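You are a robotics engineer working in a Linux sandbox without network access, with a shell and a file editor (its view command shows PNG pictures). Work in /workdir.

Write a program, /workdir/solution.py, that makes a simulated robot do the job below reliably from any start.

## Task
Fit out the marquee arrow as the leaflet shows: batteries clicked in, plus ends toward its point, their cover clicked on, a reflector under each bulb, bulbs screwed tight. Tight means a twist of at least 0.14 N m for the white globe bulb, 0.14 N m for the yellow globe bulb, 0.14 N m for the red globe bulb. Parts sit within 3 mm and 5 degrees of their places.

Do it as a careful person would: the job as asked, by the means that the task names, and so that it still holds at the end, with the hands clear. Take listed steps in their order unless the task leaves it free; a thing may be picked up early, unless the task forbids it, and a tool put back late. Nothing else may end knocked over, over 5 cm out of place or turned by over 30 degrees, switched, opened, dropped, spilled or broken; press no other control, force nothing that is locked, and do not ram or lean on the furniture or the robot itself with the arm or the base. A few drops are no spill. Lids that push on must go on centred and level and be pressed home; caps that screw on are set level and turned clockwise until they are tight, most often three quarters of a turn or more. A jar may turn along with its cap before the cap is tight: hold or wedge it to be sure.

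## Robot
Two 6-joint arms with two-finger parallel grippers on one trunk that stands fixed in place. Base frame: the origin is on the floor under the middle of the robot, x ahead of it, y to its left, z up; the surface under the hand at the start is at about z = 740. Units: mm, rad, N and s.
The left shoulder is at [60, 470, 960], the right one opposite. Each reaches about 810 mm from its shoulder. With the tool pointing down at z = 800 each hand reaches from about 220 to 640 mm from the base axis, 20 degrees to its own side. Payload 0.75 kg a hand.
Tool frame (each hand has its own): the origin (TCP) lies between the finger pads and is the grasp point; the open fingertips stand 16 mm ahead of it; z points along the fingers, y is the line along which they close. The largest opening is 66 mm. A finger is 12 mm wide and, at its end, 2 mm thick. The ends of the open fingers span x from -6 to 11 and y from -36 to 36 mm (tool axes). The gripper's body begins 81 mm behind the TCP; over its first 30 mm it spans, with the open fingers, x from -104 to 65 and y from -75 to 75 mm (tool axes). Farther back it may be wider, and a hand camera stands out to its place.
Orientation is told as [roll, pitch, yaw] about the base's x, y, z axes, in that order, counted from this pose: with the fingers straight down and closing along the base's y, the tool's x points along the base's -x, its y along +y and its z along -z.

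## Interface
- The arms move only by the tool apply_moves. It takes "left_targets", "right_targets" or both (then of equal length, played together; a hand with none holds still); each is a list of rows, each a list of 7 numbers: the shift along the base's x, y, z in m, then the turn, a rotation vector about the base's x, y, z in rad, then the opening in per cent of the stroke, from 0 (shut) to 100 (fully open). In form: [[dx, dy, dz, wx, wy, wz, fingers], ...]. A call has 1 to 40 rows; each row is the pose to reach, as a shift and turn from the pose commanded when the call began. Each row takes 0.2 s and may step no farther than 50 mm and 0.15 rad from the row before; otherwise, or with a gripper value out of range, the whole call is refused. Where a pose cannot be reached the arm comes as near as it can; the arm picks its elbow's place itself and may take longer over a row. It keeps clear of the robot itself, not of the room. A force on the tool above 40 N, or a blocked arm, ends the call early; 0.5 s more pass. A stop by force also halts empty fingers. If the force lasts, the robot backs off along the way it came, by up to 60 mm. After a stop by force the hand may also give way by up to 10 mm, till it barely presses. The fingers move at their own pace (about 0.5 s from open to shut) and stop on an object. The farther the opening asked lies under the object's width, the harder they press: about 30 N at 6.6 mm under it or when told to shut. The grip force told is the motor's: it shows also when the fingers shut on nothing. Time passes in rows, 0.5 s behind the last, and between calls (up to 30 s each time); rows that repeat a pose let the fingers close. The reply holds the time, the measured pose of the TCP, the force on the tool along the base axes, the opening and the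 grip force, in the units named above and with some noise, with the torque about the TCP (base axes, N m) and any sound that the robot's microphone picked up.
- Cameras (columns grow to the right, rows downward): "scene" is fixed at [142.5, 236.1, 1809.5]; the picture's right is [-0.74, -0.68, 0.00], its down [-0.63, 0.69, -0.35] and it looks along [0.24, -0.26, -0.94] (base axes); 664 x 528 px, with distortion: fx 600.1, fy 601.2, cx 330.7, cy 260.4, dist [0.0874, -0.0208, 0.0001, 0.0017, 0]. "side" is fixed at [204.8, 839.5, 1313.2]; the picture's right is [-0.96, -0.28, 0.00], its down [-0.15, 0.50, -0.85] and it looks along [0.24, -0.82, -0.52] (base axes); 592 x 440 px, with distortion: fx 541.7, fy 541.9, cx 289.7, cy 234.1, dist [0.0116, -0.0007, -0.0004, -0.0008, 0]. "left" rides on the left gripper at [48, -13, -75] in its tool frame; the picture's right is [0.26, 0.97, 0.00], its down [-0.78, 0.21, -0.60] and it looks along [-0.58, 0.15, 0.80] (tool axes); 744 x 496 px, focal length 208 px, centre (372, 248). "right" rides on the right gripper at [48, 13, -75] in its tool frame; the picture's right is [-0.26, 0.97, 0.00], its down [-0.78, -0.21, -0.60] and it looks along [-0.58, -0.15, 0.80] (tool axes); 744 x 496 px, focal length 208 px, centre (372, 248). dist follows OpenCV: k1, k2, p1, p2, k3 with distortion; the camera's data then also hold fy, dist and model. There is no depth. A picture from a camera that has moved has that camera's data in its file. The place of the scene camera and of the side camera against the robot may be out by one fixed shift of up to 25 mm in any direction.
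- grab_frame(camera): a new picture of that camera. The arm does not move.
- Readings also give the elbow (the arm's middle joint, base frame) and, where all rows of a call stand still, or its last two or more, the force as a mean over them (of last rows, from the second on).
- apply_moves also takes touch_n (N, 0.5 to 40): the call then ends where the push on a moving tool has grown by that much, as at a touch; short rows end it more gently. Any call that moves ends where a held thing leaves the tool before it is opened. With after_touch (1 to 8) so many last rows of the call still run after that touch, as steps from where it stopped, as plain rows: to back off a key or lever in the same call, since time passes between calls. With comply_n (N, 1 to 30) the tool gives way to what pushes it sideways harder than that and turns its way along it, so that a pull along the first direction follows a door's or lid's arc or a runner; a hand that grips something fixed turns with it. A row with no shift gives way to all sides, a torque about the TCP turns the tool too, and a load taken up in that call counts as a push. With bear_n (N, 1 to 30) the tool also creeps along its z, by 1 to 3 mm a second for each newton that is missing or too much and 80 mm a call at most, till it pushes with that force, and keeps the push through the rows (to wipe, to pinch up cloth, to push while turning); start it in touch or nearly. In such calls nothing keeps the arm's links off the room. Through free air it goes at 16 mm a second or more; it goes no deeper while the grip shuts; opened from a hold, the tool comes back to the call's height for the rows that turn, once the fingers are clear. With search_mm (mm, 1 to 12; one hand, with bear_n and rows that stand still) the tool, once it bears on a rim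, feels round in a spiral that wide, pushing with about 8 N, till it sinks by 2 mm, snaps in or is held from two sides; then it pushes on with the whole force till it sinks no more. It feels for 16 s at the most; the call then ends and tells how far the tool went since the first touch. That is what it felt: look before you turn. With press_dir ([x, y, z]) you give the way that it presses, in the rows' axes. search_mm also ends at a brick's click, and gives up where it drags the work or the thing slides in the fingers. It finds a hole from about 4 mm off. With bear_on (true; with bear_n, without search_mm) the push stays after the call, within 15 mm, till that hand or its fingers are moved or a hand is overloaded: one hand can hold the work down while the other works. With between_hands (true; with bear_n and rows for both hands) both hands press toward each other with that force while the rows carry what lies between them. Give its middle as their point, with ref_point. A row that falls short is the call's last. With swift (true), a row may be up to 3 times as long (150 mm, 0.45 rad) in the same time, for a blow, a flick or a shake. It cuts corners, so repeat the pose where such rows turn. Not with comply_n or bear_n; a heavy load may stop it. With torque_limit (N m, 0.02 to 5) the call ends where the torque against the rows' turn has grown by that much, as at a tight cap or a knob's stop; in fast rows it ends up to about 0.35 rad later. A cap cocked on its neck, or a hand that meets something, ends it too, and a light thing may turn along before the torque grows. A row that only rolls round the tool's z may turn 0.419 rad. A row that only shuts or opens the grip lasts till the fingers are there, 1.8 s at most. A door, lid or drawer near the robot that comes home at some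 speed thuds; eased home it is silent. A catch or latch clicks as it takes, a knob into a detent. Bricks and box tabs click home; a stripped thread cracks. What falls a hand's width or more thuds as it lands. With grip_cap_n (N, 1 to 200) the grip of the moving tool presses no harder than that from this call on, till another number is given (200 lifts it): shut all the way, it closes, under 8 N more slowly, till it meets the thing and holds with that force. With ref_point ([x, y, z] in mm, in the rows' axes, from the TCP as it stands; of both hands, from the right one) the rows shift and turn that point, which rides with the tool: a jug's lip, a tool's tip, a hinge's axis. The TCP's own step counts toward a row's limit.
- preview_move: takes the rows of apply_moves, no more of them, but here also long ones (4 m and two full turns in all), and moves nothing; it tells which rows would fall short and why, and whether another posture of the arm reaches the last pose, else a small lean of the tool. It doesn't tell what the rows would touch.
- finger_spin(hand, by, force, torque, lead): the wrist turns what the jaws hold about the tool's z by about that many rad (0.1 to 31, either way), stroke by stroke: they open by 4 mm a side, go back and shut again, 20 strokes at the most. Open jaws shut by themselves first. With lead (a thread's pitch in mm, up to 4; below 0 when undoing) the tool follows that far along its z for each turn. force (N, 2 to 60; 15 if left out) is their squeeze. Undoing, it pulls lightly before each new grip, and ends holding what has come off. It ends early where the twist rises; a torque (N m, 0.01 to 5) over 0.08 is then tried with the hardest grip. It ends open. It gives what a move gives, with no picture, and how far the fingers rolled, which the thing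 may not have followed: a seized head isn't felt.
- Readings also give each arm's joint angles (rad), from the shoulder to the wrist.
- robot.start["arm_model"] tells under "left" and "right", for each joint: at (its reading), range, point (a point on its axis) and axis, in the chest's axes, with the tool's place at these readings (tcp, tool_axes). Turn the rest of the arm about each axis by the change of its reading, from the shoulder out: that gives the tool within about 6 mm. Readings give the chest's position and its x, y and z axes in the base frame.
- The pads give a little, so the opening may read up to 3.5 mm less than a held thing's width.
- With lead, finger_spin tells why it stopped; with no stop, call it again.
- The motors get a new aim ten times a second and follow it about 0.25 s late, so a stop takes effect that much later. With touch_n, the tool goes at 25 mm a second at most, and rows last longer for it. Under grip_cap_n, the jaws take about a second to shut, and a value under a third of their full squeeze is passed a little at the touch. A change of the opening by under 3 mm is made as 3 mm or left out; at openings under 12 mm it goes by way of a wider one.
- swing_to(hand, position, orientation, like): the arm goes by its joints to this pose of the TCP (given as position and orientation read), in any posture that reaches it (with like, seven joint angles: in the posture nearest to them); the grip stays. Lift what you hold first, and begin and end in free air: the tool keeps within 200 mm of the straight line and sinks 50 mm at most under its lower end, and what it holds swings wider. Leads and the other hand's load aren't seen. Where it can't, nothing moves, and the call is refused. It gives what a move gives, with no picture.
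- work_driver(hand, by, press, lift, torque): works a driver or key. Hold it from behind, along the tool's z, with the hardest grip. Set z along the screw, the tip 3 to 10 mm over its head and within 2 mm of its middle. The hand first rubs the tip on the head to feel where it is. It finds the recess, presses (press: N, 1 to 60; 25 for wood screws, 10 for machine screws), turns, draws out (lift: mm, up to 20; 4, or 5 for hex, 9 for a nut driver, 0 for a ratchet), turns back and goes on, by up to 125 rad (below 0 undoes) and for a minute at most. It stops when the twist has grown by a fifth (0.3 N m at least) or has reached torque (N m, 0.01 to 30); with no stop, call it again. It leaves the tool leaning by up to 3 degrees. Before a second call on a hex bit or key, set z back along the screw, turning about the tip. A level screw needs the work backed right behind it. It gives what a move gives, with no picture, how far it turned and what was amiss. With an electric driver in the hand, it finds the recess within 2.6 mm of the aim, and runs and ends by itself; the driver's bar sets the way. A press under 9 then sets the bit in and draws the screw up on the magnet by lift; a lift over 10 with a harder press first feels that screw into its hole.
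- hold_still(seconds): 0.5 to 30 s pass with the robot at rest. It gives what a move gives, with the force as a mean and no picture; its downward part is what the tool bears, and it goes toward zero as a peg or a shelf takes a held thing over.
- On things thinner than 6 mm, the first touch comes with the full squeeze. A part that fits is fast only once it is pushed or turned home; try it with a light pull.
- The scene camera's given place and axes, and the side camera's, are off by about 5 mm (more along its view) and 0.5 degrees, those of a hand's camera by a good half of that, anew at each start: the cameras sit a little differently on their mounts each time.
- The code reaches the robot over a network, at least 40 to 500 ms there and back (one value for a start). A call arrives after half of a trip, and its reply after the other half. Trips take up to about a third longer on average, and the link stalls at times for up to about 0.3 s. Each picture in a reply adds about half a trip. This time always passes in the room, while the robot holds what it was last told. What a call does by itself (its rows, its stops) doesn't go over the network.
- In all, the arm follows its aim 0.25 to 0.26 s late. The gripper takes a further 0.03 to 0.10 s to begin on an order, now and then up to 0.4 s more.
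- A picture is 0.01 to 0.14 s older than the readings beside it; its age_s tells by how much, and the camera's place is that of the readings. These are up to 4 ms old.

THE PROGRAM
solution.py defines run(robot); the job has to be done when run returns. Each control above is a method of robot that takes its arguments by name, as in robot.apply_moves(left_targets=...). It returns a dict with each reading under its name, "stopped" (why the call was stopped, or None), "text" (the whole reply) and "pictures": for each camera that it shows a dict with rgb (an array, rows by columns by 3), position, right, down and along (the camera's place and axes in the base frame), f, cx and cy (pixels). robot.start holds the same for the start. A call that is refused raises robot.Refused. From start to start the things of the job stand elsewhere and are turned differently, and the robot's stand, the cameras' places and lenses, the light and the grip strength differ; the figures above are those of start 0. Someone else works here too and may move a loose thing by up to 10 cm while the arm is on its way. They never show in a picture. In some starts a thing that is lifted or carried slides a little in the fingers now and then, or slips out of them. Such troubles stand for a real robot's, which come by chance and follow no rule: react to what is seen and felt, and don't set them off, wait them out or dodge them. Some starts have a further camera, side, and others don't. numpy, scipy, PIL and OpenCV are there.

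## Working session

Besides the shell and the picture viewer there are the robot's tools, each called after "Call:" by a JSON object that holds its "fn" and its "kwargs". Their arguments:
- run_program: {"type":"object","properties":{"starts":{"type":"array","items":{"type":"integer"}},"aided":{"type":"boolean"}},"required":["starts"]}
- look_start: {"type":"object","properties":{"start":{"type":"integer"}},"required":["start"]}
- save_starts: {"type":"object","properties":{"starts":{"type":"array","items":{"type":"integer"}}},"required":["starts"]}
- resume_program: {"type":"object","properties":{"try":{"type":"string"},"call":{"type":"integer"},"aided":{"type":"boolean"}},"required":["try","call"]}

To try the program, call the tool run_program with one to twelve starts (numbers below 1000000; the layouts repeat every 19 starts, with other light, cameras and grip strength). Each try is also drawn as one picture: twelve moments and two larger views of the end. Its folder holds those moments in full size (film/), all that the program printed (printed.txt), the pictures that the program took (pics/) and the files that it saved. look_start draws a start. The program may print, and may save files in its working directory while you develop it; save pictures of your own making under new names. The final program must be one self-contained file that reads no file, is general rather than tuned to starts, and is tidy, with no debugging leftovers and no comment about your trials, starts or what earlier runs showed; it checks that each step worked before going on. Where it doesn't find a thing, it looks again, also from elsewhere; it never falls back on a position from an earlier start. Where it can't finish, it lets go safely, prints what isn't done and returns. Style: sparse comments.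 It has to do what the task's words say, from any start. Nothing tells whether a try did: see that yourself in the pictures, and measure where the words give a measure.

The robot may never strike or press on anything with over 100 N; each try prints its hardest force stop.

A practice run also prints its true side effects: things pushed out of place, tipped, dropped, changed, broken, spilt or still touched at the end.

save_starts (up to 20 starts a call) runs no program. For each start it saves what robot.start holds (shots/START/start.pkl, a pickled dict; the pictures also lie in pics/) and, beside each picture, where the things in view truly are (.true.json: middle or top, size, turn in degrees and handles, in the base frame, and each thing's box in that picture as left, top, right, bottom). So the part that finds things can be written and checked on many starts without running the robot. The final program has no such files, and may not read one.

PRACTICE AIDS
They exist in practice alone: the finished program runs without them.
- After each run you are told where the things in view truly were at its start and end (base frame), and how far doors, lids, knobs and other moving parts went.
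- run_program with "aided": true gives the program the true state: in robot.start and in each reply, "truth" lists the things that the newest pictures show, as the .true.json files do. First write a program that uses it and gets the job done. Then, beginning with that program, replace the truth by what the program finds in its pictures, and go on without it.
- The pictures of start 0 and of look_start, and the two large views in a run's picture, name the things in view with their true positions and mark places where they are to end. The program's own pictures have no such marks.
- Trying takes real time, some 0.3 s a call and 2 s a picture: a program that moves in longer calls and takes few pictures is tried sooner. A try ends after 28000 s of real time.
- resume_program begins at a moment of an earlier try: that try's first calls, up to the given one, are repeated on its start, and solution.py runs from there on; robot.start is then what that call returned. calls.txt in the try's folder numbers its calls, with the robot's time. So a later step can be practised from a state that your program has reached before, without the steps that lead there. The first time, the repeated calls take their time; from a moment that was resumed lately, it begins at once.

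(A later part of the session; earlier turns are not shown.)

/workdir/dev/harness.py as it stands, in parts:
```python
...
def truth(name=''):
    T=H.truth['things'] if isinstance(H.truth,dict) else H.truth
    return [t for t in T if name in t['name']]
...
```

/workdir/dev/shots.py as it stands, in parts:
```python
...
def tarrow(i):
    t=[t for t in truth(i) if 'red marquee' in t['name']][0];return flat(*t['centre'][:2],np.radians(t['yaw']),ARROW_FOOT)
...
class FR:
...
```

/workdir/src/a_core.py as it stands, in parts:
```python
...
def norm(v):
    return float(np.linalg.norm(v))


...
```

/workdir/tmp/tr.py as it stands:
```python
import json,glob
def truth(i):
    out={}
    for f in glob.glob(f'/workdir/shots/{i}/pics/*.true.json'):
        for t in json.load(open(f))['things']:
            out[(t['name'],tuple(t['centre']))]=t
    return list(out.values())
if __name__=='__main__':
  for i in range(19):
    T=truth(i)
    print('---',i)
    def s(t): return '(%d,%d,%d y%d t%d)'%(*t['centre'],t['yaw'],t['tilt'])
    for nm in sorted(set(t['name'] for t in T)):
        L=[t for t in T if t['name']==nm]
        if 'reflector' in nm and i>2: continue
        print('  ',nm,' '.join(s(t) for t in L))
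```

```bash
cd /workdir && cat src/d_parts.py src/e_survey.py
```

```text
# --------------------------------------------------------------- the parts
# Frames: battery, z to its plus end from its middle; bulb, z away from its base from the
# globe's middle; reflector and cover, z up from the foot, the cover's x along its handle.

GLOBE, BULB_LENGTH = 20.0, 38.0
ROUND = np.linspace(0, 2 * math.pi, 36, endpoint=False)


def flanks(eye, radius, low, high, count, feature):
    """The two straight outlines of a cylinder along z, and the angles that face the eye."""
    facing, half = heading(eye), math.acos(min(1, radius / max(norm(eye[:2]), 1e-6)))
    radials = [rot_z(facing + side * half)[:, 0] for side in (1, -1)]
    lines = [segment(radius * r + low * UP, radius * r + high * UP, r, count, feature) for r in radials]
    return lines, facing + half * np.linspace(-0.75, 0.75, 7)


def battery_model(eye):
    green, facing = flanks(eye, 6.8, -22, 6, 10, 'green')
    white, _ = flanks(eye, 6.9, 11, 21, 4, 'any')
    ends = [arc(z * UP, 6.9, facing, feature, 0, up)
            for z, feature, up in ((8.2, 'green', 1), (-25, 'green', -1), (23.5, 'any', 1))]
    return merged(green + white + ends)


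def reflector_model(eye):
    return merged([arc(16 * UP, 24.1, ROUND, 'blue'), arc(3 * UP, 10, ROUND[::2], 'blue', -1)])


def cover_model(eye):
    parts = []
    for s in (1, -1):
        z = 0 if s * eye[0] > 32.5 else 8.4
        parts += [segment([32.5 * s, -25, z], [32.5 * s, 25, z], [s, 0, 0], 14, 'dark'),
                  segment([-28, 28.3 * s, 8.4], [28, 28.3 * s, 8.4], [0, s, 0], 14, 'any')]
        if s * eye[0] > 23:
            parts.append(segment([15 * s, -4, 19.6], [15 * s, 4, 19.6], [s, 0, 0], 4, 'bright'))
        if s * eye[1] > 13:
            parts.append(segment([-13, 5.1 * s, 19.6], [13, 5.1 * s, 19.6], [0, s, 0], 8, 'bright'))
    return merged(parts)


def clear_of_globe(points, eye):
    """Which points the eye sees past a globe at the origin."""
    rays = unit(points - eye)
    depth = -(rays @ eye)
    return (np.linalg.norm(np.cross(rays, eye), axis=-1) > GLOBE + 0.5) | (np.linalg.norm(points - eye, axis=-1) < depth)


def globe_model(eye):
    d = norm(eye)
    radius = GLOBE * math.sqrt(max(0.01, 1 - (GLOBE / d) ** 2))
    places, tangents, outward, feature = arc(UP * GLOBE ** 2 / d, radius, ROUND, 'any')
    R = turn_onto(UP, eye).T
    return [(places @ R, tangents @ R, outward @ R, feature)]


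def bulb_model(eye):
    (places, tangents, outward, _), = globe_model(eye)
    bare = -outward[:, 2] < 0.8 * norm(unit(eye)[:2]) + 1.5 * max(0, unit(eye)[2] - 0.75)
    neck, facing = flanks(eye, 8.9, -19.5, -24, 4, 'any')
    base, _ = flanks(eye, 5.8, -26.5, -34, 5, 'any')
    stem = merged(neck + base + [arc(-24.7 * UP, 8.9, facing, 'any', 0, -1)])[0]
    seen = clear_of_globe(stem[0], eye)
    return merged([(places[bare], tangents[bare], outward[bare], 'any'), (*(part[seen] for part in stem[:3]), 'any')])


def locate(views, model, prior, radius, spread, turns=(0.0,)):
    """The best fit of a model that lies within radius of a pose, at the same height."""
    steps = np.arange(-radius, radius + 0.1, 1.25)
    shifts = np.array([[x, y, 0] for x in steps for y in steps if math.hypot(x, y) <= radius + 0.1])
    candidates = []
    for turn in turns:
        pose = prior.nudged(vec(0, 0, 0, 0, 0, turn))
        scores = 0
        for view in views:
            for places, tangents, outward, feature in model(pose.inv(view.pose.p)):
                scores += view.edginess(pose(places) + shifts[:, None], tangents @ pose.R.T, outward @ pose.R.T, feature).sum(1)
        candidates += [(scores[k], pose.shifted(shifts[k])) for k in np.argsort(-scores)[:2]]
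    candidates.sort(key=lambda c: -c[0])
    fits = [Fit(views, model, pose, spread, (4, 3, 2, 2)) for _, pose in candidates[:3]]
    return max(fits, key=lambda fit: fit.count)


def bulb_axis(views, centre, near=UP, within=math.pi):
    """The direction from a bulb's base to its globe that best explains the pictures."""
    k = np.arange(4000) + 0.5
    z = 1 - 2 * k / len(k)
    axes = np.c_[np.sqrt(1 - z * z)[:, None] * np.c_[np.cos(2.39996 * k), np.sin(2.39996 * k)], z]
    axes = axes[axes @ near >= math.cos(within)][:, None]
    outline = np.array([(depth, side * radius) for side in (1, -1) for depth, radius in
                        ((20, 8.9), (22, 8.9), (24, 8.9), (27, 5.8), (29.5, 5.8), (32, 5.8), (34, 5.8))])
    neck = np.array([(depth, side) for depth in (19, 21.5, 24) for side in (-6, -2, 2, 6)])
    base = np.array([(depth, side) for depth in (28, 31, 34, 37) for side in (-3, 0, 3)])
    scores = 0
    for view in views:
        eye = view.pose.p - centre
        ring = centre + 0.7 * globe_model(eye)[0][0]
        if not view.sees(ring).any():
            continue
        own = np.median(sample(view.rgb, view.project(ring[view.sees(ring)])), 0) + 8
        sideways = unit(np.cross(axes, eye))

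        def at(spots):
            points = sideways * spots[:, 1:] - axes * spots[:, :1]
            beside = np.linalg.norm(np.cross(unit(points - eye), eye), axis=-1) > GLOBE + 0.7
            seen = view.sees(centre + points) & clear_of_globe(points, eye)
            return centre + points, seen & beside, seen & ~beside

        def alike(points):
            colours = sample(view.rgb, view.project(points)) + 8
            hue = np.linalg.norm(unit(colours) - unit(own), axis=-1)
            shade = np.minimum(np.log(colours.sum(-1) / own.sum()), 0)
            return np.exp(-(hue / 0.12) ** 2 - (shade / 0.4) ** 2)

        points, beside, before = at(outline)
        scores += ((view.edginess(points, axes, sideways, 'any') - 0.3) * (beside | before)).sum(1)
        points, beside, _ = at(neck)
        scores += ((alike(points) - 0.5) * beside).sum(1)
        points, beside, before = at(base)
        ribs = np.abs(view.edginess(points, sideways, axes, 'bright'))
        scores += ((0.5 - alike(points)) * before + (ribs - 0.25) * (beside | before)).sum(1)
    return axes[np.argmax(scores), 0], float(np.max(scores))


# -------------------------------------------------------------- the survey

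PIXEL = 2.0
GRID = np.stack(np.meshgrid(np.arange(60, 900, PIXEL), np.arange(-760, 760, PIXEL), indexing='ij'), -1)


def lifted(xy, z):
    xy = np.asarray(xy, float)
    return np.concatenate([xy, np.full(xy.shape[:-1] + (1,), z)], -1)


def from_above(view, z):
    """The picture laid on a level plane, and where it is valid."""
    uv = view.project(lifted(GRID, z))
    ahead = (lifted(GRID, z) - view.pose.p) @ view.pose.R[:, 2] > 1
    return sample(view.rgb, uv), (sample(view.hidden, uv) == 0) & ahead


def stencil(layers, yaw, radius):
    """A filter that takes a weighted mean over each of some regions: (weight, test of x and y)."""
    steps = np.arange(-int(radius / PIXEL), int(radius / PIXEL) + 1) * PIXEL
    x, y = np.meshgrid(steps, steps, indexing='ij')
    x, y = x * math.cos(yaw) + y * math.sin(yaw), y * math.cos(yaw) - x * math.sin(yaw)
    return np.float32(sum(weight * test(x, y) / test(x, y).sum() for weight, test in layers))


def match(terms, yaws, radius):
    """The best score over yaws, at each place, of (map, layers) terms; and that yaw."""
    best, turn = np.full(GRID.shape[:2], -9, np.float32), np.zeros(GRID.shape[:2])
    for yaw in yaws:
        score = sum(cv2.filter2D(np.float32(image), -1, stencil(layers, yaw, radius), borderType=cv2.BORDER_CONSTANT)
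                    for image, layers in terms)
        turn[score > best] = yaw
        best = np.maximum(best, score)
    return best, turn


def peaks(score, turn, z, least, apart, most):
    score, found = score.copy(), []
    while len(found) < most and score.max() > least:
        k = np.unravel_index(np.argmax(score), score.shape)
        found.append((float(score[k]), flat(*GRID[k], turn[k], z)))
        score[np.linalg.norm(GRID - GRID[k], axis=-1) < apart] = -9
    return found


def depth_inside(polygon, xy):
    """Distance from a polygon's edge, below zero outside."""
    xy = np.asarray(xy, float)[..., :2]
    nearest, inside = np.full(xy.shape[:-1], np.inf), np.zeros(xy.shape[:-1], bool)
    for a, b in zip(polygon[:, :2], np.roll(polygon[:, :2], -1, 0)):
        d, e = xy - a, b - a
        t = np.clip(d @ e / (e @ e), 0, 1)
        nearest = np.minimum(nearest, np.hypot(d[..., 0] - t * e[0], d[..., 1] - t * e[1]))
        crosses = (a[1] > xy[..., 1]) != (b[1] > xy[..., 1])
        inside ^= crosses & ((d[..., 0] * e[1] - d[..., 1] * e[0]) * e[1] < 0)
    return np.where(inside, nearest, -nearest)


def find_arrow(view, fitted=()):
    """The arrow's pose as this view has it, or None."""
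    image, valid = from_above(view, ARROW_FOOT + 12)
    red = np.clip(strength(image, 'red') / (image.mean(-1) + 20) * 4 - 0.3, 0, 1) * valid
    red = cv2.GaussianBlur(red, (0, 0), 1.5)
    steps = np.arange(-210, 211, 1.0)
    depth = np.float32(depth_inside(OUTLINE, np.stack(np.meshgrid(steps, steps, indexing='ij'), -1)))

    def band(low, high):
        return lambda x, y: np.abs(sample(depth, np.stack([y, x], -1) + 210) - (low + high) / 2) < (high - low) / 2

    layers = [(1, band(-2, 5)), (-1, band(14, 30))]
    found = peaks(*match([(red, layers)], np.radians(np.arange(0, 360, 3)), 205), ARROW_FOOT, 0.08, 60, 2)
    fits = [Fit([view], arrow_model(fitted), pose, [8, 8, 15, 0.01, 0.01, 0.05], (6, 4, 3, 2)) for _, pose in found]
    return max((fit for fit in fits if fit.score > 0.35), key=lambda fit: fit.count, default=None)


# Colours against the table's grey: ranges of log(red / green), log(blue / green), log(brightness).
COLOURS = {'red': ((0.7, 9), (-0.8, 0.4), (-1.5, 0.6)),
           'yellow': ((0.02, 0.38), (-9, -0.7), (-1.0, 0.7)),
           'white': ((-0.09, 0.06), (-0.06, 0.14), (0.2, 9)),
           'silver': ((-0.1, 0.03), (0.015, 0.16), (-0.15, 9)),
           'paper': ((-0.09, 0.09), (-0.08, 0.14), (0.3, 9)),
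           'cloth': ((0.36, 0.9), (-9, -0.45), (-1.6, 0.4)),
           'green': ((-9, -0.2), (-0.7, 0), (-1.5, 0.5)),
           'dark': ((-0.25, 0.12), (-0.12, 0.3), (-9, -0.65)),
           'wood': ((0.035, 0.35), (-0.5, -0.09), (-1.0, 0.6)),
           'rack': ((0.13, 0.35), (-0.5, -0.12), (-1.0, -0.15))}
TRAYS = {'left': (160, 115), 'right': (140, 115)}
TRAY_FLOOR, TRAY_RIM, RACK_TOP = TABLE + 4, TABLE + 13, TABLE + 19


def share(rgb, grey, colour):
    """How well each pixel has a colour, from 0 to 1."""
    rgb = (rgb + 2) / (grey + 2)
    values = np.log(rgb[..., 0] / rgb[..., 1]), np.log(rgb[..., 2] / rgb[..., 1]), np.log(rgb.mean(-1))
    result = 1.0
    for value, (low, high), soft in zip(values, COLOURS[colour], (0.04, 0.05, 0.16)):
        result = result * np.clip(np.minimum(value - low, high - value) / soft + 0.5, 0, 1)
    return result


def box(half_x, half_y, x0=0.0):
    return lambda x, y: (np.abs(x - x0) <= half_x) & (np.abs(y) <= half_y)


def frame(half_x, half_y, low, high, x0=0.0):
    return lambda x, y: box(half_x + high, half_y + high, x0)(x, y) & ~box(half_x + low, half_y + low, x0)(x, y)


def ring(low, high):
    return lambda x, y: (np.hypot(x, y) >= low) & (np.hypot(x, y) <= high)


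def rectangle(half_x, half_y, x0=0.0):
    return np.array([[x0 + sx * half_x, sy * half_y, 0] for sx, sy in ((-1, -1), (1, -1), (1, 1), (-1, 1))], float)


def tray_model(half):
    def edges(eye):
        corners, parts = rectangle(*half), []
        for a, b in zip(corners, np.roll(corners, -1, 0)):
            out = np.cross(unit(b - a), UP)
            z = UP * (0 if (eye - a) @ out > 0 else TRAY_RIM - TABLE)
            parts.append(segment(a + z, b + z, out, 30, 'wood'))
        return merged(parts)
    return edges


class Survey:
    """Finds things in a picture from above, by colour and shape."""

    def __init__(self, view, grey):
        self.view, self.grey, self.planes = view, grey, {}

    def colour(self, name, z):
        if z not in self.planes:
            self.planes[z] = from_above(self.view, z)
        image, valid = self.planes[z]
        return share(image, self.grey, name) * valid

    def tray(self, name):
        half = TRAYS[name]
        terms = [(self.colour('wood', TRAY_FLOOR + 2), [(1, frame(*half, -30, -2)), (-1, frame(*half, 4, 24))]),
                 (self.colour('rack', RACK_TOP), [(0.7 if name == 'right' else -0.7, box(66, 96, 45))])]
        found = peaks(*match(terms, np.radians(np.arange(0, 360, 4)), 230), TABLE, 0.35, 100, 1)
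        return found and Fit([self.view], tray_model(half), found[0][1], [5, 5, 0.1, 1e-3, 1e-3, 0.04], (5, 3, 2)).pose

    def clutter(self):
        """Where the leaflet's board or a cloth stands or hides the table."""
        image = np.uint8(self.colour('paper', TABLE) + self.colour('cloth', TABLE) > 0.5)
        outlines, _ = cv2.findContours(cv2.morphologyEx(image, cv2.MORPH_OPEN, np.ones((3, 3), np.uint8)),
                                       cv2.RETR_EXTERNAL, cv2.CHAIN_APPROX_SIMPLE)
        image[:] = 0
        for outline in outlines:
            if cv2.contourArea(outline) * PIXEL ** 2 > 70 ** 2:
                cv2.fillConvexPoly(image, cv2.convexHull(outline), 1)
        return image

    def things(self, kind):
        """Scores and rough poses of loose parts of a kind, the likeliest first."""
        yaws, z = [0.0], TABLE + 12
        white = self.colour('white', z)
        if kind == 'battery':
            yaws = np.radians(np.arange(0, 360, 10))
            green = self.colour('green', z)
            terms = [(green, [(0.8, box(14, 4, -8)), (-1, frame(17, 7, 3, 9, -8))]),
                     (white, [(0.3, box(5, 4, 16)), (-0.6, frame(25, 7, 4, 14))])]
        elif kind == 'cover':
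            yaws = np.radians(np.arange(0, 180, 6))
            terms = [(self.colour('dark', z), [(1, box(30, 26)), (-1.2, frame(32, 28, 5, 14))]),
                     (white, [(-0.6, frame(32, 28, 5, 14))])]
        elif kind == 'reflector':
            silver = np.maximum(white, self.colour('silver', z))
            terms = [(silver, [(1, ring(13, 22)), (-0.4, ring(0, 6)), (-0.8, ring(29, 36))])]
        else:
            found = []
            for z in (TABLE + 21, TABLE + 43):
                terms = [(self.colour(kind, z), [(0.6, ring(0, 7)), (0.4, ring(8, 16)), (-1, ring(24, 32))])]
                found += peaks(*match(terms, yaws, 34), z, 0.4, 30, 5)
            return sorted(found, key=lambda f: -f[0])
        return peaks(*match(terms, yaws, 64), z, 0.35, 25, 8)
```

```bash
cd /workdir && cat src/f_bench.py
```

```text
# --------------------------------------------------------------- the bench

BATTERY_SEAT, COVER_SEAT, BULB_SEAT, THREAD, PITCH = 15.0, 16.0, 48.0, 9.0, 3.0
LYING = Pose([0, 0, 0], rot_y(math.pi / 2))


class Part:
    def __init__(self, kind, pose):
        self.kind, self.pose = kind, pose

    @property
    def balls(self):
        """Spheres, as x, y, z and radius in its own frame, that together hold the part."""
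        if self.kind == 'battery':
            return np.array([[0, 0, z, 7.5] for z in range(-20, 21, 5)])
        if self.kind == 'reflector':
            return np.array([[r * math.cos(a), r * math.sin(a), z, 5] for a in ROUND[::2] for r, z in ((20, 12), (12, 5))])
        if self.kind == 'cover':
            return np.array([[x, y, 4, 6] for x in range(-28, 29, 7) for y in range(-24, 25, 8)]
                            + [[x, 0, 15, 6] for x in range(-10, 11, 5)], float)
        return np.array([[0, 0, 0, GLOBE], [0, 0, -19, 9.5], [0, 0, -27, 6.5], [0, 0, -32, 6.5]])


def gripper_points(opening):
    """Points on the fingers, the gripper's body and the camera, in the tool frame."""
    points = []
    for back in (0, 3, 7, 12, 18, 25, 33, 42, 52, 65, 85):
        for x in np.linspace(max(-1.6 - 0.36 * back, -27), min(8 + 0.2 * back + 0.5 * max(0, back - 50), 27), 3):
            for y in (0.1 * back, min(2.4 + 0.426 * back, 28)):
                points += [[x, side * (opening / 2 + y), 16 - back] for side in (1, -1)]
    points += [[x, y, -81] for x in np.linspace(-104, 65, 12) for y in np.linspace(-75, 75, 11) if min(abs(x), abs(y)) < 46]
    points += [[x, y, -111] for x in (-108, 70) for y in np.linspace(-45, 45, 7)]
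    return np.array(points + [[x, y, -68] for x in (40, 60) for y in (-28, -14, 0, 14, 28)])


def cells(points):
    """Columns and rows of points in the maps."""
    return ((np.asarray(points)[..., :2] - GRID[0, 0]) / PIXEL)[..., ::-1]


def stamp(heights, corners, top, filled=True):
    layer, polygon = np.zeros_like(heights), [np.int32(cells(corners) * 16)]
    if filled:
        cv2.fillPoly(layer, polygon, top, shift=4)
    else:
        cv2.polylines(layer, polygon, True, top, 2, shift=4)
    np.maximum(heights, layer, out=heights)


def stamp_ball(heights, centre, radius):
    column, row = cells(centre).round().astype(int)
    window = slice(max(row - 12, 0), max(row + 13, 0)), slice(max(column - 12, 0), max(column + 13, 0))
    rise = radius ** 2 - ((GRID[window] - centre[:2]) ** 2).sum(-1)
    heights[window] = np.maximum(heights[window], (centre[2] + np.sqrt(np.abs(rise))) * (rise > 0))


def widened(heights, margin):
    size = 2 * round(margin / PIXEL) + 1
    return cv2.dilate(heights, cv2.getStructuringElement(cv2.MORPH_ELLIPSE, (size, size)))


def headroom(heights, poses, points):
    """For each pose, how far the lowest of the points that ride on it is above what lies under it."""
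    world = np.einsum('nij,kj->nki', [pose.R for pose in poses], points) + np.array([pose.p for pose in poses])[:, None]
    return (world[..., 2] - sample(heights, cells(world).round())).min(1)


class Bench:
    """What is known of the table: trays, clutter, the arrow with its fitted parts, and loose parts."""

    def __init__(self, arrow, trays, clutter):
        self.arrow, self.home, self.trays = arrow, arrow, trays
        self.loose, self.fitted = [], set()
        self.ground = np.full(GRID.shape[:2], TABLE, np.float32)
        for name, tray in trays.items():
            stamp(self.ground, tray(rectangle(*TRAYS[name])), TRAY_FLOOR)
            stamp(self.ground, tray(rectangle(*np.subtract(TRAYS[name], 2))), TRAY_RIM, filled=False)
        stamp(self.ground, trays['right'](rectangle(70, 100, 45)), RACK_TOP)
        corners = np.vstack([trays[name](rectangle(*TRAYS[name])) for name in trays] + [arrow(lifted(OUTLINE, 0))])
        self.known = cv2.convexHull(np.float32(corners[:, :2]))[:, 0].astype(float)
        self.inside = np.float32(depth_inside(self.known, GRID))
        clutter = np.uint8((clutter > 0) & (self.inside < -5))
        depth = cv2.distanceTransform(clutter, cv2.DIST_L2, 3) * PIXEL
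        self.ground = np.maximum(self.ground, (TABLE + np.minimum(30 + 1.4 * depth, 150)) * clutter).astype(np.float32)

    @staticmethod
    def seat(kind, k):
        """Where a part belongs, in the arrow's frame."""
        if kind == 'battery':
            return LYING.shifted(HOLDER + [0, (0, SLOT_PITCH, -SLOT_PITCH)[k], BATTERY_SEAT])
        if kind == 'cover':
            return Pose(HOLDER + COVER_SEAT * UP)
        return Pose(SOCKETS[k] + UP * (FLOOR if kind == 'reflector' else BULB_SEAT))

    def heights(self, without=None, arrow=True):
        heights, parts = self.ground.copy(), list(self.loose)
        if arrow:
            outline = self.arrow(lifted(OUTLINE, 0))
            stamp(heights, outline, ARROW_FOOT + FLOOR)
            stamp(heights, outline, ARROW_FOOT + WALL_TOP, filled=False)
            stamp(heights, self.arrow(rectangle(29, 28.5, HOLDER[0])), ARROW_FOOT + 22)
            for socket in SOCKETS:
                stamp(heights, self.arrow(arc(socket, SOCKET_RADIUS, ROUND, None)[0]), ARROW_FOOT + SOCKET_TOP)
            parts += [Part(kind, self.arrow * self.seat(kind, k)) for kind, k in self.fitted]
        for part in parts:
            if part is not without:
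                for ball in part.balls:
                    stamp_ball(heights, part.pose(ball[:3]), ball[3])
        return heights


# -------------------------------------------------------- moving the arrow

RIM = np.vstack([segment(a, b, out, int(norm(b - a) / 12) + 2, None)[0] for a, b, _, out in walls()])
WEIGHT_CENTRE, OVERHANG = vec(-10, 0, 0), 125


def shoulder_distance(arm, points):
    return np.linalg.norm((points - arm.chain.base.p)[..., :2], axis=-1)


class Routes:
    """The ways along which the arrow can slide over the table from where it is. A state is x, y, yaw."""

    STEP = vec(10, 10, math.radians(7.5))
    LEVER = vec(1, 1, 160)

    def __init__(self, bench):
        self.bench, self.start = bench, vec(*bench.arrow.p[:2], bench.arrow.yaw)
        blocked = bench.heights(arrow=False) > TABLE + 1
        blocked |= bench.inside < np.where(GRID[..., 0] > bench.known[:, 0].mean(), -60, -OVERHANG)
        self.gaps = cv2.distanceTransform(np.uint8(~blocked), cv2.DIST_L2, 5) * PIXEL - 1
        self.least = min(6.0, float(self.gap(self.start)) - 2)
        counts = vec(30, 24, 24).astype(int)
        axes = [np.arange(-n, n + (k < 2)) for k, n in enumerate(counts)]
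        self.states = self.start + np.stack(np.meshgrid(*axes, indexing='ij'), -1) * self.STEP
        gap = np.stack([self.gap(states) for states in self.states])
        toll = np.where(gap >= self.least, 1 + (np.maximum(0, 25 - gap) / 9) ** 2, np.inf)
        toll[[0, -1]] = toll[:, [0, -1]] = np.inf
        index, links = np.arange(toll.size).reshape(toll.shape), []
        for step in np.array(list(np.ndindex(3, 3, 3))[14:]) - 1:
            cost = norm(step * self.STEP * self.LEVER) * (toll + np.roll(toll, step, (0, 1, 2))) / 2
            links.append([a[np.isfinite(cost)] for a in (cost, index, np.roll(index, step, (0, 1, 2)))])
        cost, a, b = (np.concatenate(column) for column in zip(*links))
        self.links = np.r_[cost, cost], np.r_[a, b], np.r_[b, a]
        self.states, self.toll = self.states.reshape(-1, 3), toll.ravel()
        self.costs, self.before = self.spread(np.where(index == index[tuple(counts)], 0, np.inf).ravel())

    def spread(self, prices):
        """For each state the least sum of a way's cost and the price at its end; and the next state on it."""
        count, ends, (cost, a, b) = len(prices), np.flatnonzero(np.isfinite(prices)), self.links
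        graph = csr_matrix((np.r_[cost, prices[ends] + 1], (np.r_[a, np.full(len(ends), count)], np.r_[b, ends])),
                           shape=(count + 1,) * 2)
        return [column[:count] for column in csgraph.dijkstra(graph, indices=count, return_predecessors=True)]

    @staticmethod
    def place(states, points):
        x, y, yaw = np.moveaxis(np.asarray(states)[..., None], -2, 0)
        c, s, (u, v) = np.cos(yaw), np.sin(yaw), np.atleast_2d(points).T[:2]
        return lifted(np.stack([x + c * u - s * v, y + s * u + c * v], -1), TABLE)

    def gap(self, states):
        """The arrow's distance from other things; below zero where it might tip off the table."""
        held = sample(self.bench.inside, cells(self.place(states, WEIGHT_CENTRE)))[..., 0] > 25
        return np.where(held, sample(self.gaps, cells(self.place(states, RIM))).min(-1), -99)

    def serves(self, states, arm, point, reach):
        """Whether the arm can press straight down on that point of the arrow."""
        world = self.place(states, point)
        return ((shoulder_distance(arm, world) < reach) & (sample(self.bench.inside, cells(world)) > 0))[..., 0]

    def toward(self, goals):
        """Corners of the way to the first of some sets of states, with an eye on the later ones."""
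        prices = np.zeros(len(self.states))
        for goal in goals[:0:-1]:
            if np.isfinite(self.costs[goal]).any():
                prices = np.where(goal, prices + 3 * self.toll, np.inf)
                prices = np.minimum(prices, self.spread(prices)[0] + 250)
        total = np.where(goals[0], self.costs + prices + 10 * self.toll, np.inf)
        if not np.isfinite(total.min()):
            raise Trouble('the arrow cannot be slid into reach')
        way = [int(np.argmin(total))]
        while self.before[way[-1]] < len(total):
            way.append(self.before[way[-1]])
        way = self.states[way[::-1]]
        way[:, 2] = np.unwrap(way[:, 2])
        gaps, corners, k = self.gap(way), [way[0]], 0
        while k < len(way) - 1:
            k = next(n for n in range(len(way) - 1, k, -1) if n == k + 1 or self.direct(way[k:n + 1], gaps[k:n + 1]))
            corners.append(way[k])
        return corners

    def direct(self, way, gaps):
        wanted = np.minimum(np.interp(np.linspace(0, 1, 40), np.linspace(0, 1, len(gaps)), gaps) - 3, 16)
        return bool((self.gap(np.linspace(way[0], way[-1], 40)) >= np.maximum(wanted, self.least - 1)).all())
```

```bash
cd /workdir && cat dev/harness.py dev/common.py dev/off.py dev/shots.py; for f in e4 e6 e7; do echo "#### $f"; cat dev/$f.py; done; cat trc py
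```

```text
import pickle,cv2,numpy as np,time,traceback,io,os,glob,sys,shutil
np.set_printoptions(linewidth=200,suppress=True,precision=2)
H=None
def P(*a):
    if not isinstance(H,Proxy): return
    s=' '.join(('%.3g'%x if abs(x)<100 else '%.1f'%x) if isinstance(x,float) else str(x) for x in a)
    with open('trace.txt','a') as f: f.write('[%d] %s\n'%(H.n,s))
def pack(r):
    r=dict(r)
    if r.get('pictures'):
        r['pictures']={c:dict(p,rgb=cv2.imencode('.png',np.ascontiguousarray(p['rgb']),[cv2.IMWRITE_PNG_COMPRESSION,1])[1].tobytes()) for c,p in r['pictures'].items()}
    return r
def unpack(r):
    r=dict(r)
    if r.get('pictures'):
        r['pictures']={c:dict(p,rgb=cv2.imdecode(np.frombuffer(p['rgb'],np.uint8),1)) for c,p in r['pictures'].items()}
    return r
class Proxy:
    def __init__(s,robot,n=0):
        s.real=robot;s.start=robot.start;s.Refused=robot.Refused;s.n=n;s.truth=robot.start.get('truth')
        s.f=open('log.pkl','wb');s.put(dict(n=n,name='start',kw={},r=pack(robot.start)))
    def put(s,e): pickle.dump(e,s.f);s.f.flush()
    def __getattr__(s,name):
        if name.startswith('__'): raise AttributeError(name)
        def call(**kw):
            r=getattr(s.real,name)(**kw);s.n+=1
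            if r.get('truth') is not None: s.truth=r['truth']
            s.put(dict(n=s.n,name=name,kw=kw,r=pack(r)))
            if r.get('stopped'): P('stopped:',r['stopped'])
            for line in r.get('text','').split('\n'):
                if line and not line.startswith(('left','right','chest','time_s','stops so far')) and name!='grab_frame' and not (r.get('stopped') and r['stopped'] in line): P('  >',line[:260])
            return r
        return call
def truth(name=''):
    T=H.truth['things'] if isinstance(H.truth,dict) else H.truth
    return [t for t in T if name in t['name']]
def tb(name,near=None):
    if H is None or not getattr(H,'truth',None): return ''
    T=truth({'white':'white g','yellow':'yellow g','red':'red g','battery':'green b','reflector':'silver'}.get(name,name))
    if near is not None: T=sorted(T,key=lambda t:np.linalg.norm(np.array(t['centre'][:2])-near[:2]))[:1]
    return 'TRUE '+' | '.join('%s y%g t%g'%(t['centre'],t['yaw'],t['tilt']) for t in T)
class Pk(pickle.Pickler):
    def persistent_id(s,o): return 'robot' if isinstance(o,Proxy) else None
class Un(pickle.Unpickler):
    def persistent_load(s,i): return H
def checkpoint(obj,label=''):
    if not isinstance(H,Proxy): return
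    os.makedirs('ck',exist_ok=True)
    with open('ck/%d.pkl'%H.n,'wb') as f: Pk(f).dump(obj)
    P('checkpoint',label)
def restore(path=None):
    return Un(open(path or H.resume,'rb')).load()
def launch(robot,main,resume):
    global H
    H=Proxy(robot,int(resume[1]) if resume else 0)
    H.__dict__['resume']='/workdir/runs/%s/ck/%s.pkl'%tuple(resume[:2]) if resume else None
    shutil.copy('/workdir/dev/cur.py','cur.py.txt')
    t=time.time()
    try: main(H)
    except Exception:
        P(traceback.format_exc());print(traceback.format_exc()[-1500:])
    P('end; real %.0f s cpu %.0f s'%(time.time()-t,time.process_time()))
def load(run):
    L=[]
    with open('/workdir/runs/%s/log.pkl'%run,'rb') as f:
        while True:
            try: L.append(pickle.load(f))
            except EOFError: break
    return {e['n']:e for e in L}
def park(arm):
    arm.move(pointing([270,540*arm.side,1000],0.2*arm.side))
def calibrate(arm,cal):
    A=cal.arrow(cal.x); S=arm.chain.base.p
    good=0
    for k,(u,v,z,yaw,lean,roll) in enumerate([(0,0,900,0,0.3,0),(60,-30,860,0.9,0.1,0.15),(-70,20,850,-0.9,0.15,-0.15),(0,40,830,0.3,0.55,0.2),(40,0,830,-0.5,0.4,-0.3),(-30,-30,820,0,0,0)]):
        p=A([u,v,0]);p[2]=z;out=unit((p-S)*[1,1,0]);az=heading(out)
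        while True:
            T=pointing(p,az+yaw,lean);T=Pose(T.p,rot(out*roll)@T.R)
            if arm.reaches(T,5):break
            p=p-10*out
        arm.move(T);v=arm.look()
        f=cal.add_fingers(v) if k<3 else None
        P(arm.name,k,T.p,f,cal.add_arrow(v))
def state(arm,goal=None):
    return ' '.join(['p',str(arm.tool.p.round(1)),'F',str(arm.force),'w',str(arm.width)]+(['err',str((arm.tool.minus(goal)*[1,1,1,1e3,1e3,1e3]).round(1))] if goal else []))
LEVEL=[8,8,1.5,.01,.01,.1]
def local(view,frame):
    v=copy.copy(view);v.pose=frame.inv*view.pose;return v
def snap(robot,*cams):
    for c in cams: robot.grab_frame(camera=c)
def push(arm,force,rows=3,**kw):
    aims=[arm.aim+arm.strain(arm.q,force)*t for t in np.linspace(0,1,rows+1)[1:]]
    return arm.send(aims,**kw)
def tb(name,near=None):
    T=truth(name)
    if near is not None: T=sorted(T,key=lambda t:norm(np.array(t['centre'][:2])-near[:2]))[:1]
    return ' | '.join('%s y%g t%g z%s'%(t['centre'],t['yaw'],t['tilt'],t['foot_top_z']) for t in T)
import sys;sys.path.insert(0,'/workdir/dev');sys.path.insert(0,'/workdir/tmp')
from cur import *
import cur
from harness import load,unpack,Un
from mont import mont
np.set_printoptions(linewidth=220,suppress=True,precision=2)
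class Fake:
    def __init__(s,L): s.start=unpack(L[min(L)]['r']);s.L=L
    def grab_frame(s,camera): return unpack(s.L[s.n]['r'])
def hand_view(fake,arm,n):
    k=max(k for k in fake.L if k<n and arm.name+'_position' in fake.L[k]['r']);arm.read(fake.L[k]['r']);fake.n=n;arm.robot=fake
    return arm.look()
def pics(L,cam): return [n for n,e in L.items() if e['name']=='grab_frame' and e['kw']['camera']==cam]
def bgr(v): return v.rgb[...,::-1].clip(0,255).astype(np.uint8).copy()
def draw(v,model,pose,im=None,s=1,col=(0,255,0)):
    if im is None: im=cv2.resize(bgr(v),None,fx=s,fy=s,interpolation=cv2.INTER_CUBIC)
    for places,*_ in model(pose.inv(v.pose.p)):
        for uv in v.project(pose(places)): cv2.circle(im,tuple((((uv+.5)*s-.5)*8).round().astype(int)),6,col,-1,cv2.LINE_AA,3)
    return im
def ck(run,n): return Un(open(f'/workdir/runs/{run}/ck/{n}.pkl','rb')).load()
from off import *
import pickle,json,time
from tr import truth
def shot(i,cam='scene'): return View(pickle.load(open(f'/workdir/shots/{i}/start.pkl','rb'))['pictures'][cam])
def tarrow(i):
    t=[t for t in truth(i) if 'red marquee' in t['name']][0];return flat(*t['centre'][:2],np.radians(t['yaw']),ARROW_FOOT)
def reg(i):
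    import os
    f=f'/workdir/tmp/reg{i}.pkl'
    v=shot(i)
    if not os.path.exists(f): pickle.dump(tarrow(i)*find_arrow(v).pose.inv*v.pose,open(f,'wb'))
    v.pose=pickle.load(open(f,'rb'));return v
class FR:
    def __init__(s,i): s.start=pickle.load(open(f'/workdir/shots/{i}/start.pkl','rb'))
def tbench(i):
    v=reg(i);A=tarrow(i);TR=pickle.load(open('/workdir/tmp/trays.pkl','rb'))[i]
    rg=np.vstack([segment(a+out*22,b+out*22,out,12,'')[0] for a,b,_,out in walls()])
    s=Survey(v,np.median(sample(v.rgb,v.project(A(rg))),0))
    B=Bench(A,TR,s.clutter())
    for t in truth(i):
        if 'globe' in t['name'] and t['centre'][2]!=775: B.loose.append(Part(t['name'].split()[0],Pose(np.array(t['centre'])+[0,0,4])))
    return B,v,[Arm(FR(i),h) for h in('left','right')]
px=lambda p:cells(p).round().astype(np.int32)
#### e4
exec(open('/workdir/dev/common.py').read())
def main(robot):
    arms,cal=restore();L,R=arms
    A=cal.arrow(cal.x);A.p[2]=740  # old frame: table at 738
    R.move(pointing([470,-80,830],1.57,0.5))
    R.move(pointing([423,-75,800],1.57,0.3))
    for (y,sg,slot,yaw) in ((244,-1,0,-1.57),(314,1,1,1.57),(384,-1,-1,-1.57)):
        L.move(pointing([290,y,850],yaw));L.move(pointing([290,y,795],yaw),opening=36)
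        f=locate([L.look()],battery_model,Pose([290,y,749.4],turn_onto(UP,vec(0,sg,0))),10,LEVEL,(-.06,0,.06));B=f.pose;P('bat',B.p,B.R[:,2],f.score)
        G=pointing(B.p+UP*13.5,heading(B.R[:,2]));L.move(G.shifted(UP*10));L.move(G,pace=10);L.settle(G);P('at',state(L,G))
        L.grip(0);P('grip',state(L,G),L.reply['left_grasp_force']);H=L.tool.inv*B
        L.move(G.shifted(UP*40));v=L.look();f=Fit([local(v,L.tool)],battery_model,H,[2,.5,2,.05,.05,.05],(4,3,2));P('held',H.p,f.pose.p,f.pose.R[:,2],f.score);H=f.pose
        goal=A(HOLDER+[0,slot*SLOT_PITCH,13])
        def tool(dz):
            R0=pointing([0,0,0],A.yaw).R;R0=turn_onto(R0@H.R[:,2],A.R[:,0])@R0
            return Pose(goal+UP*dz-R0@H.p,R0)
        L.move(tool(50));L.move(tool(24));v=L.look();f=Fit([v],arrow_model(),A,[3,3,.5,.003,.003,.02],(4,3,2));P('arrow',f.pose.minus(A),f.score)
        A=flat(*f.pose.p[:2],f.pose.yaw);goal=A(HOLDER+[0,slot*SLOT_PITCH,13])
        L.move(tool(18),pace=10);L.settle(tool(18),.4,6);P('over',state(L,tool(0)));R.look()
        for dz in(15,12,9,6,3,0): L.move(tool(dz),free=False);P('dz',dz,state(L,tool(0)))
        R.look();L.look()
        for k in range(5): push(L,-UP*5,2);P('push',5*k+5,state(L,tool(0)))
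        R.look();push(L,UP*25);P('eased',state(L,tool(0)))
        L.grip(18);P('open',state(L,tool(0)));L.move(tool(45));L.look();P(truth('green'))
        checkpoint((arms,cal))
#### e6
exec(open('/workdir/dev/common.py').read())
def main(robot):
    arms,cal=restore();L,R=arms
    A=cal.arrow(cal.x)
    p=vec(397.5,-315,784);az=heading(p-R.chain.base.p)
    R.move(R.tool.shifted(UP*50),pointing(p+UP*80,az),pointing(p+UP*42,az))
    f=locate([R.look()],bulb_model,Pose(p),10,LEVEL);P('bulb',f.pose.p,f.score,truth('yellow'))
    G=pointing(f.pose.p,az);R.move(G.shifted(UP*10),opening=54);R.move(G,pace=10);R.settle(G)
    f=locate([R.look()],bulb_model,Pose(f.pose.p),3,[2,2,2,.01,.01,.1]);P('bulb close',f.pose.p,f.score,state(R,G))
    R.grip(0,grip_cap_n=15);P('grip',state(R,G),R.reply['right_grasp_force'])
    H=R.tool.inv*Pose(f.pose.p)
    R.move(G.shifted(UP*70));v=R.look();P('lifted',state(R),truth('yellow'));snap(robot,'side')
    f=Fit([local(v,R.tool)],bulb_model,H,[2,.5,2,.1,.1,.1],(4,3,2));P('held',H.p,f.pose.p,f.pose.R[:,2],f.score,f.doubt);H=f.pose
    goal=A(SOCKETS[4]+UP*(SOCKET_TOP+38));az=heading(goal-R.chain.base.p)
    tool=lambda dz:pointing(goal+UP*dz-pointing([0,0,0],az).R@H.p,az)
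    R.move(tool(50));R.move(tool(15));v=R.look();f=Fit([v],arrow_model(),A,[3,3,.5,.003,.003,.02],(4,3,2));P('arrow',f.pose.minus(A),f.score)
    A=flat(*f.pose.p[:2],f.pose.yaw,ARROW_FOOT);goal=A(SOCKETS[4]+UP*(SOCKET_TOP+38))
    L.move(pointing([400,40,800],-1.57,0.6))
    R.move(tool(5),pace=10);R.settle(tool(5),.4,6);P('over',state(R,tool(0)));L.look()
    checkpoint((arms,cal,A,H,goal,az))
    for dz in(2,0,-2,-4,-6,-8,-10,-12,-14): R.move(tool(dz),free=False);P('dz',dz,state(R,tool(0)))
    L.look();R.look();P(truth('yellow'))
    checkpoint((arms,cal,A,H,goal,az))
    for k in range(4):
        R.read(robot.finger_spin(hand='right',by=6.3,force=10,torque=0.2,lead=2.0));P('spin',state(R,tool(0)),R.torque);L.look();P(truth('yellow'),truth('arrow'))
        checkpoint((arms,cal,A,H,goal,az))
#### e7
exec(open('/workdir/dev/common.py').read())
def main(robot):
    arms,cal,A,H,C,az=restore();L,R=arms
    st=dict(z=6.6)
    def tool(a,dz=0): return pointing(C+UP*(dz+st['z'])-pointing([0,0,0],az-a).R@H.p,az-a)
    def show(l,a): R.look();P(l,'%.2f'%a,'z %.1f'%(R.tool(H.p)-C)[2],'e',(R.tool.minus(tool(a))*[1,1,1,1e3,1e3,1e3]).round(1)[[0,1,5]],'Fz',R.force[2],'Tz',R.torque[2],'lag %.0f'%((R.aim-R.q)[5]*1e3),tb('yellow',C),'A',tb('arrow')[:28])
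    def turn(a,b,F,step=.7,lim=0.2):
        while a<b:
            rows=[R.chain.joints(tool(a+d,0)) for d in np.linspace(0,step,8)[1:]];a+=step
            aims,_=R.aims(rows)
            s=R.send([m+R.strain(q,-UP*F) for m,q in zip(aims,rows)],torque_limit=lim);show('turn',a)
            st['z']=(R.tool(H.p)-C)[2]
            if s: break
        return a,s
    for k in range(4):
        R.move(tool(2.7),free=False)
        R.grip(50);R.move(tool(-2.2));R.settle(tool(-2.2));show('back',-2.2)
        R.grip(0,grip_cap_n=15);show('grip',-2.2)
        checkpoint((arms,cal,A,H,C,az,st))
        a,s=turn(-2.2,2.6,3)
        if s: break
    checkpoint((arms,cal,A,H,C,az,st))
    for k in range(8):
        R.send([R.aim+vec(0,0,0,0,0,.015)]*2);show('more',az-heading(-R.tool.R[:,0]))
#!/bin/bash
# tr RUN [tail lines]
cat /workdir/runs/$1*/trace.txt | sed 's/\.0\([],]\)/\1/g; s/  */ /g; s/\[ /[/g; s/ \]/]/g' | cut -c1-${W:-230} | tail -${2:-1000}
#!/bin/bash
PYTHONPATH=/workdir/dev:/workdir/tmp:$PYTHONPATH exec python3 "$@"
```

View /workdir/start0/pics/000_scene.png

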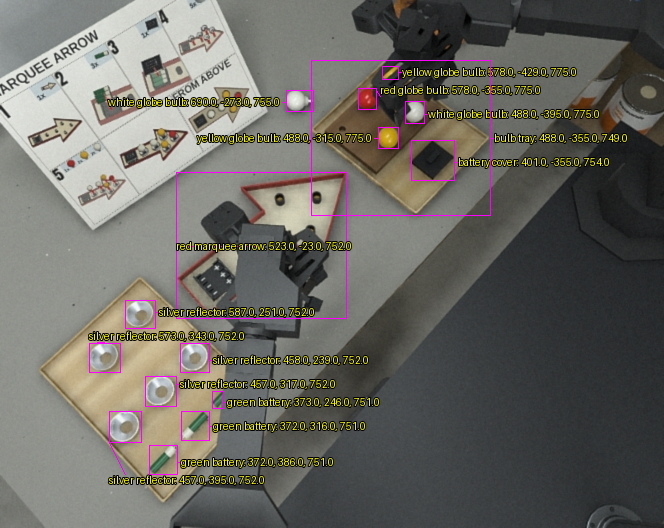

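```bash
cd /workdir && cat > tmp/lay2.py <<'E'
from shots import *
for i in range(19):
    T=truth(i);st=FR(i);arms=[Arm(st,h) for h in('left','right')];A=tarrow(i)
    S=[a.chain.base.p for a in arms]
    d=lambda k,p:int(norm((np.array(p)-S[k])[:2]))
    print(i,'A',A.p[:2].astype(int),int(np.degrees(A.yaw)),'side' if 'side' in st.start['pictures'] else '','hold L/R',d(0,A(HOLDER)),d(1,A(HOLDER)),'sockL',[d(0,A(s)) for s in SOCKETS],'sockR',[d(1,A(s)) for s in SOCKETS])
    print('    ',' '.join('%s(%d,%d,%d t%d d%d)'%(t['name'][0],*t['centre'],t['tilt'],d(1,t['centre'])) for t in T if 'globe' in t['name'] and t['centre'][2]!=775),'cover',[(t['centre'][:2],t['yaw'],d(1,t['centre'])) for t in T if 'cover' in t['name']],'refl',sorted(d(0,t['centre']) for t in T if 'silver' in t['name']),'bat',sorted(d(0,t['centre']) for t in T if 'green b' in t['name']), 'rackb',sorted(d(1,t['centre']) for t in T if 'globe' in t['name'] and t['centre'][2]==775))
print(truth(0)[0]);print([t['name'] for t in truth(0)])
E
./py tmp/lay2.py
```

```text
0 A [523 -23] -95 side hold L/R 593 753 sockL [633, 677, 747, 684, 755] sockR [696, 642, 634, 571, 563]
     w(690,-273,755 t69 d660) cover [([401.0, -355.0], -90.0, 360)] refl [404, 425, 460, 528, 570] bat [323, 348, 385] rackb [434, 455, 519, 530]
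1 A [446  20] -93 side hold L/R 502 740 sockL [545, 594, 664, 606, 678] sockR [680, 622, 607, 552, 536]
     r(543,-223,755 t69 d542) cover [([301.0, -305.0], -90.0, 292)] refl [304, 320, 354, 424, 424] bat [220, 242, 279] rackb [351, 386, 427, 481]
2 A [457  23] -178 side hold L/R 694 730 sockL [643, 596, 600, 527, 533] sockR [679, 631, 562, 634, 565]
     w(572,-274,773 t0 d548) cover [([359.0, -311.0], -117.0, 338)] refl [365, 387, 422, 466, 530] bat [284, 309, 347] rackb [394, 416, 480, 490]
3 A [463 -20] -90 side hold L/R 535 712 sockL [583, 636, 706, 653, 724] sockR [656, 602, 596, 532, 525]
     w(649,-268,755 t69 d622) cover [([350.0, -353.0], -89.0, 312)] refl [383, 386, 406, 477, 487] bat [297, 302, 324] rackb [385, 408, 470, 482]
4 A [413 -20] -90 side hold L/R 498 685 sockL [550, 605, 675, 627, 698] sockR [626, 570, 559, 499, 488]
     w(550,-263,755 t69 d531) r(627,-331,762 t112 d583) cover [([317.0, -327.0], -80.0, 294)] refl [315, 342, 384, 446, 456] bat [237, 269, 315] rackb [336, 362, 420]
5 A [418 -21] -89 side hold L/R 501 686 sockL [553, 609, 679, 631, 702] sockR [628, 572, 563, 502, 492]
     w(345,-291,759 t69 d336) cover [([338.0, -360.0], -87.0, 298)] refl [312, 340, 382, 449, 482] bat [233, 267, 313] rackb [374, 393, 461, 470]
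6 A [514  31] -92 side hold L/R 548 786 sockL [588, 633, 702, 639, 711] sockR [729, 674, 665, 604, 594]
     w(622,-233,766 t156 d610) r(487,-204,776 t1 d503) cover [([366.0, -306.0], -92.0, 347)] refl [350, 361, 389, 448, 464] bat [266, 280, 311] rackb [409, 442, 486]
7 A [431  21] -88 side hold L/R 480 727 sockL [530, 584, 654, 603, 674] sockR [669, 613, 604, 543, 533]
     w(648,-305,755 t69 d610) r(555,-215,755 t69 d557) cover [([285.0, -270.0], 168.0, 301)] refl [310, 322, 351, 431, 443] bat [226, 241, 273] rackb [346, 382, 423]
8 A [448 -83] -166 side hold L/R 736 670 sockL [702, 674, 700, 614, 643] sockR [607, 546, 476, 527, 455]
     r(625,-283,755 t69 d595) cover [([375.0, -371.0], 37.0, 330)] refl [385, 425, 474, 509, 572] bat [315, 359, 409] rackb [401, 403, 494, 498]
9 A [532 -72] 87 side hold L/R 823 532 sockL [769, 717, 647, 713, 642] sockR [573, 618, 627, 688, 699]
     w(651,-500,755 t69 d591) cover [([411.0, -401.0], -91.0, 357)] refl [432, 458, 496, 534, 592] bat [354, 382, 421] rackb [437, 451, 526, 532]
10 A [575  41] -91 side hold L/R 593 830 sockL [630, 671, 740, 674, 745] sockR [775, 724, 720, 653, 649]
     w(523,-165,766 t156 d554) cover [([463.0, -307.0], -90.0, 434)] refl [453, 465, 488, 551, 567] bat [369, 382, 407] rackb [494, 520, 575, 591]
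11 A [492  47] 180 side hold L/R 709 769 sockL [654, 603, 600, 533, 530] sockR [719, 672, 603, 676, 608]
     w(464,-154,755 t69 d513) r(425,-225,759 t69 d439) cover [([403.0, -309.0], -89.0, 379)] refl [416, 436, 468, 516, 582] bat [334, 357, 392] rackb [448, 474, 528]
12 A [462  35] -94 side hold L/R 507 763 sockL [547, 593, 663, 602, 674] sockR [702, 643, 628, 573, 556]
     w(636,-259,755 t69 d613) cover [([351.0, -305.0], -90.0, 334)] refl [360, 366, 388, 455, 468] bat [274, 282, 307] rackb [398, 429, 476, 496]
13 A [ 527 -133] -90 side hold L/R 658 666 sockL [710, 764, 834, 782, 854] sockR [618, 574, 583, 506, 518]
     w(681,-369,755 t69 d629) cover [([399.0, -459.0], -91.0, 339)] refl [444, 479, 525, 546, 615] bat [371, 409, 456] rackb [426, 428, 516, 519]
14 A [454 -16] -169 side hold L/R 701 714 sockL [660, 624, 642, 560, 581] sockR [655, 599, 529, 588, 517]
     r(601,-189,755 t69 d609) cover [([353.0, -253.0], 49.0, 364)] refl [370, 379, 404, 481, 496] bat [285, 297, 324] rackb [407, 433, 489, 529]
15 A [508  11] 172 side hold L/R 755 745 sockL [696, 639, 628, 569, 556] sockR [698, 656, 588, 665, 600]
     w(727,-312,755 t69 d685) r(448,-208,766 t112 d468) cover [([401.0, -305.0], -90.0, 378)] refl [416, 434, 465, 516, 538] bat [334, 355, 387] rackb [445, 474, 525]
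16 A [472  77] -85 side hold L/R 474 792 sockL [520, 570, 641, 586, 657] sockR [736, 683, 676, 612, 605]
     r(688,-272,755 t69 d658) cover [([366.0, -213.0], -91.0, 399)] refl [361, 365, 384, 455, 465] bat [276, 281, 303] rackb [416, 455, 488, 549]
17 A [429  44] -90 side hold L/R 468 749 sockL [514, 565, 635, 581, 652] sockR [688, 630, 617, 560, 545]
     w(362,-289,766 t112 d352) r(537,-273,773 t0 d516) cover [([325.0, -304.0], -86.0, 312)] refl [315, 322, 348, 410, 425] bat [230, 240, 269] rackb [378, 409, 458]
18 A [453 -77] -91 side hold L/R 568 662 sockL [620, 675, 745, 695, 766] sockR [606, 554, 551, 484, 481]
     w(560,-434,755 t69 d501) cover [([308.0, -358.0], -48.0, 272)] refl [329, 351, 388, 443, 495] bat [247, 275, 315] rackb [329, 344, 418, 423]
{'name': 'red marquee arrow', 'centre': [523.0, -23.0, 752.0], 'size': [380.0, 230.0, 25.0], 'yaw': -95.0, 'tilt': 0, 'foot_top_z': [740.0, 765.0], 'box': [229, 173, 386, 281]}
['red marquee arrow', 'silver reflector', 'silver reflector', 'silver reflector', 'silver reflector', 'silver reflector', 'green battery', 'green battery', 'green battery', 'battery cover', 'white globe bulb', 'white globe bulb', 'yellow globe bulb', 'yellow globe bulb', 'red globe bulb', 'bulb tray']
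```

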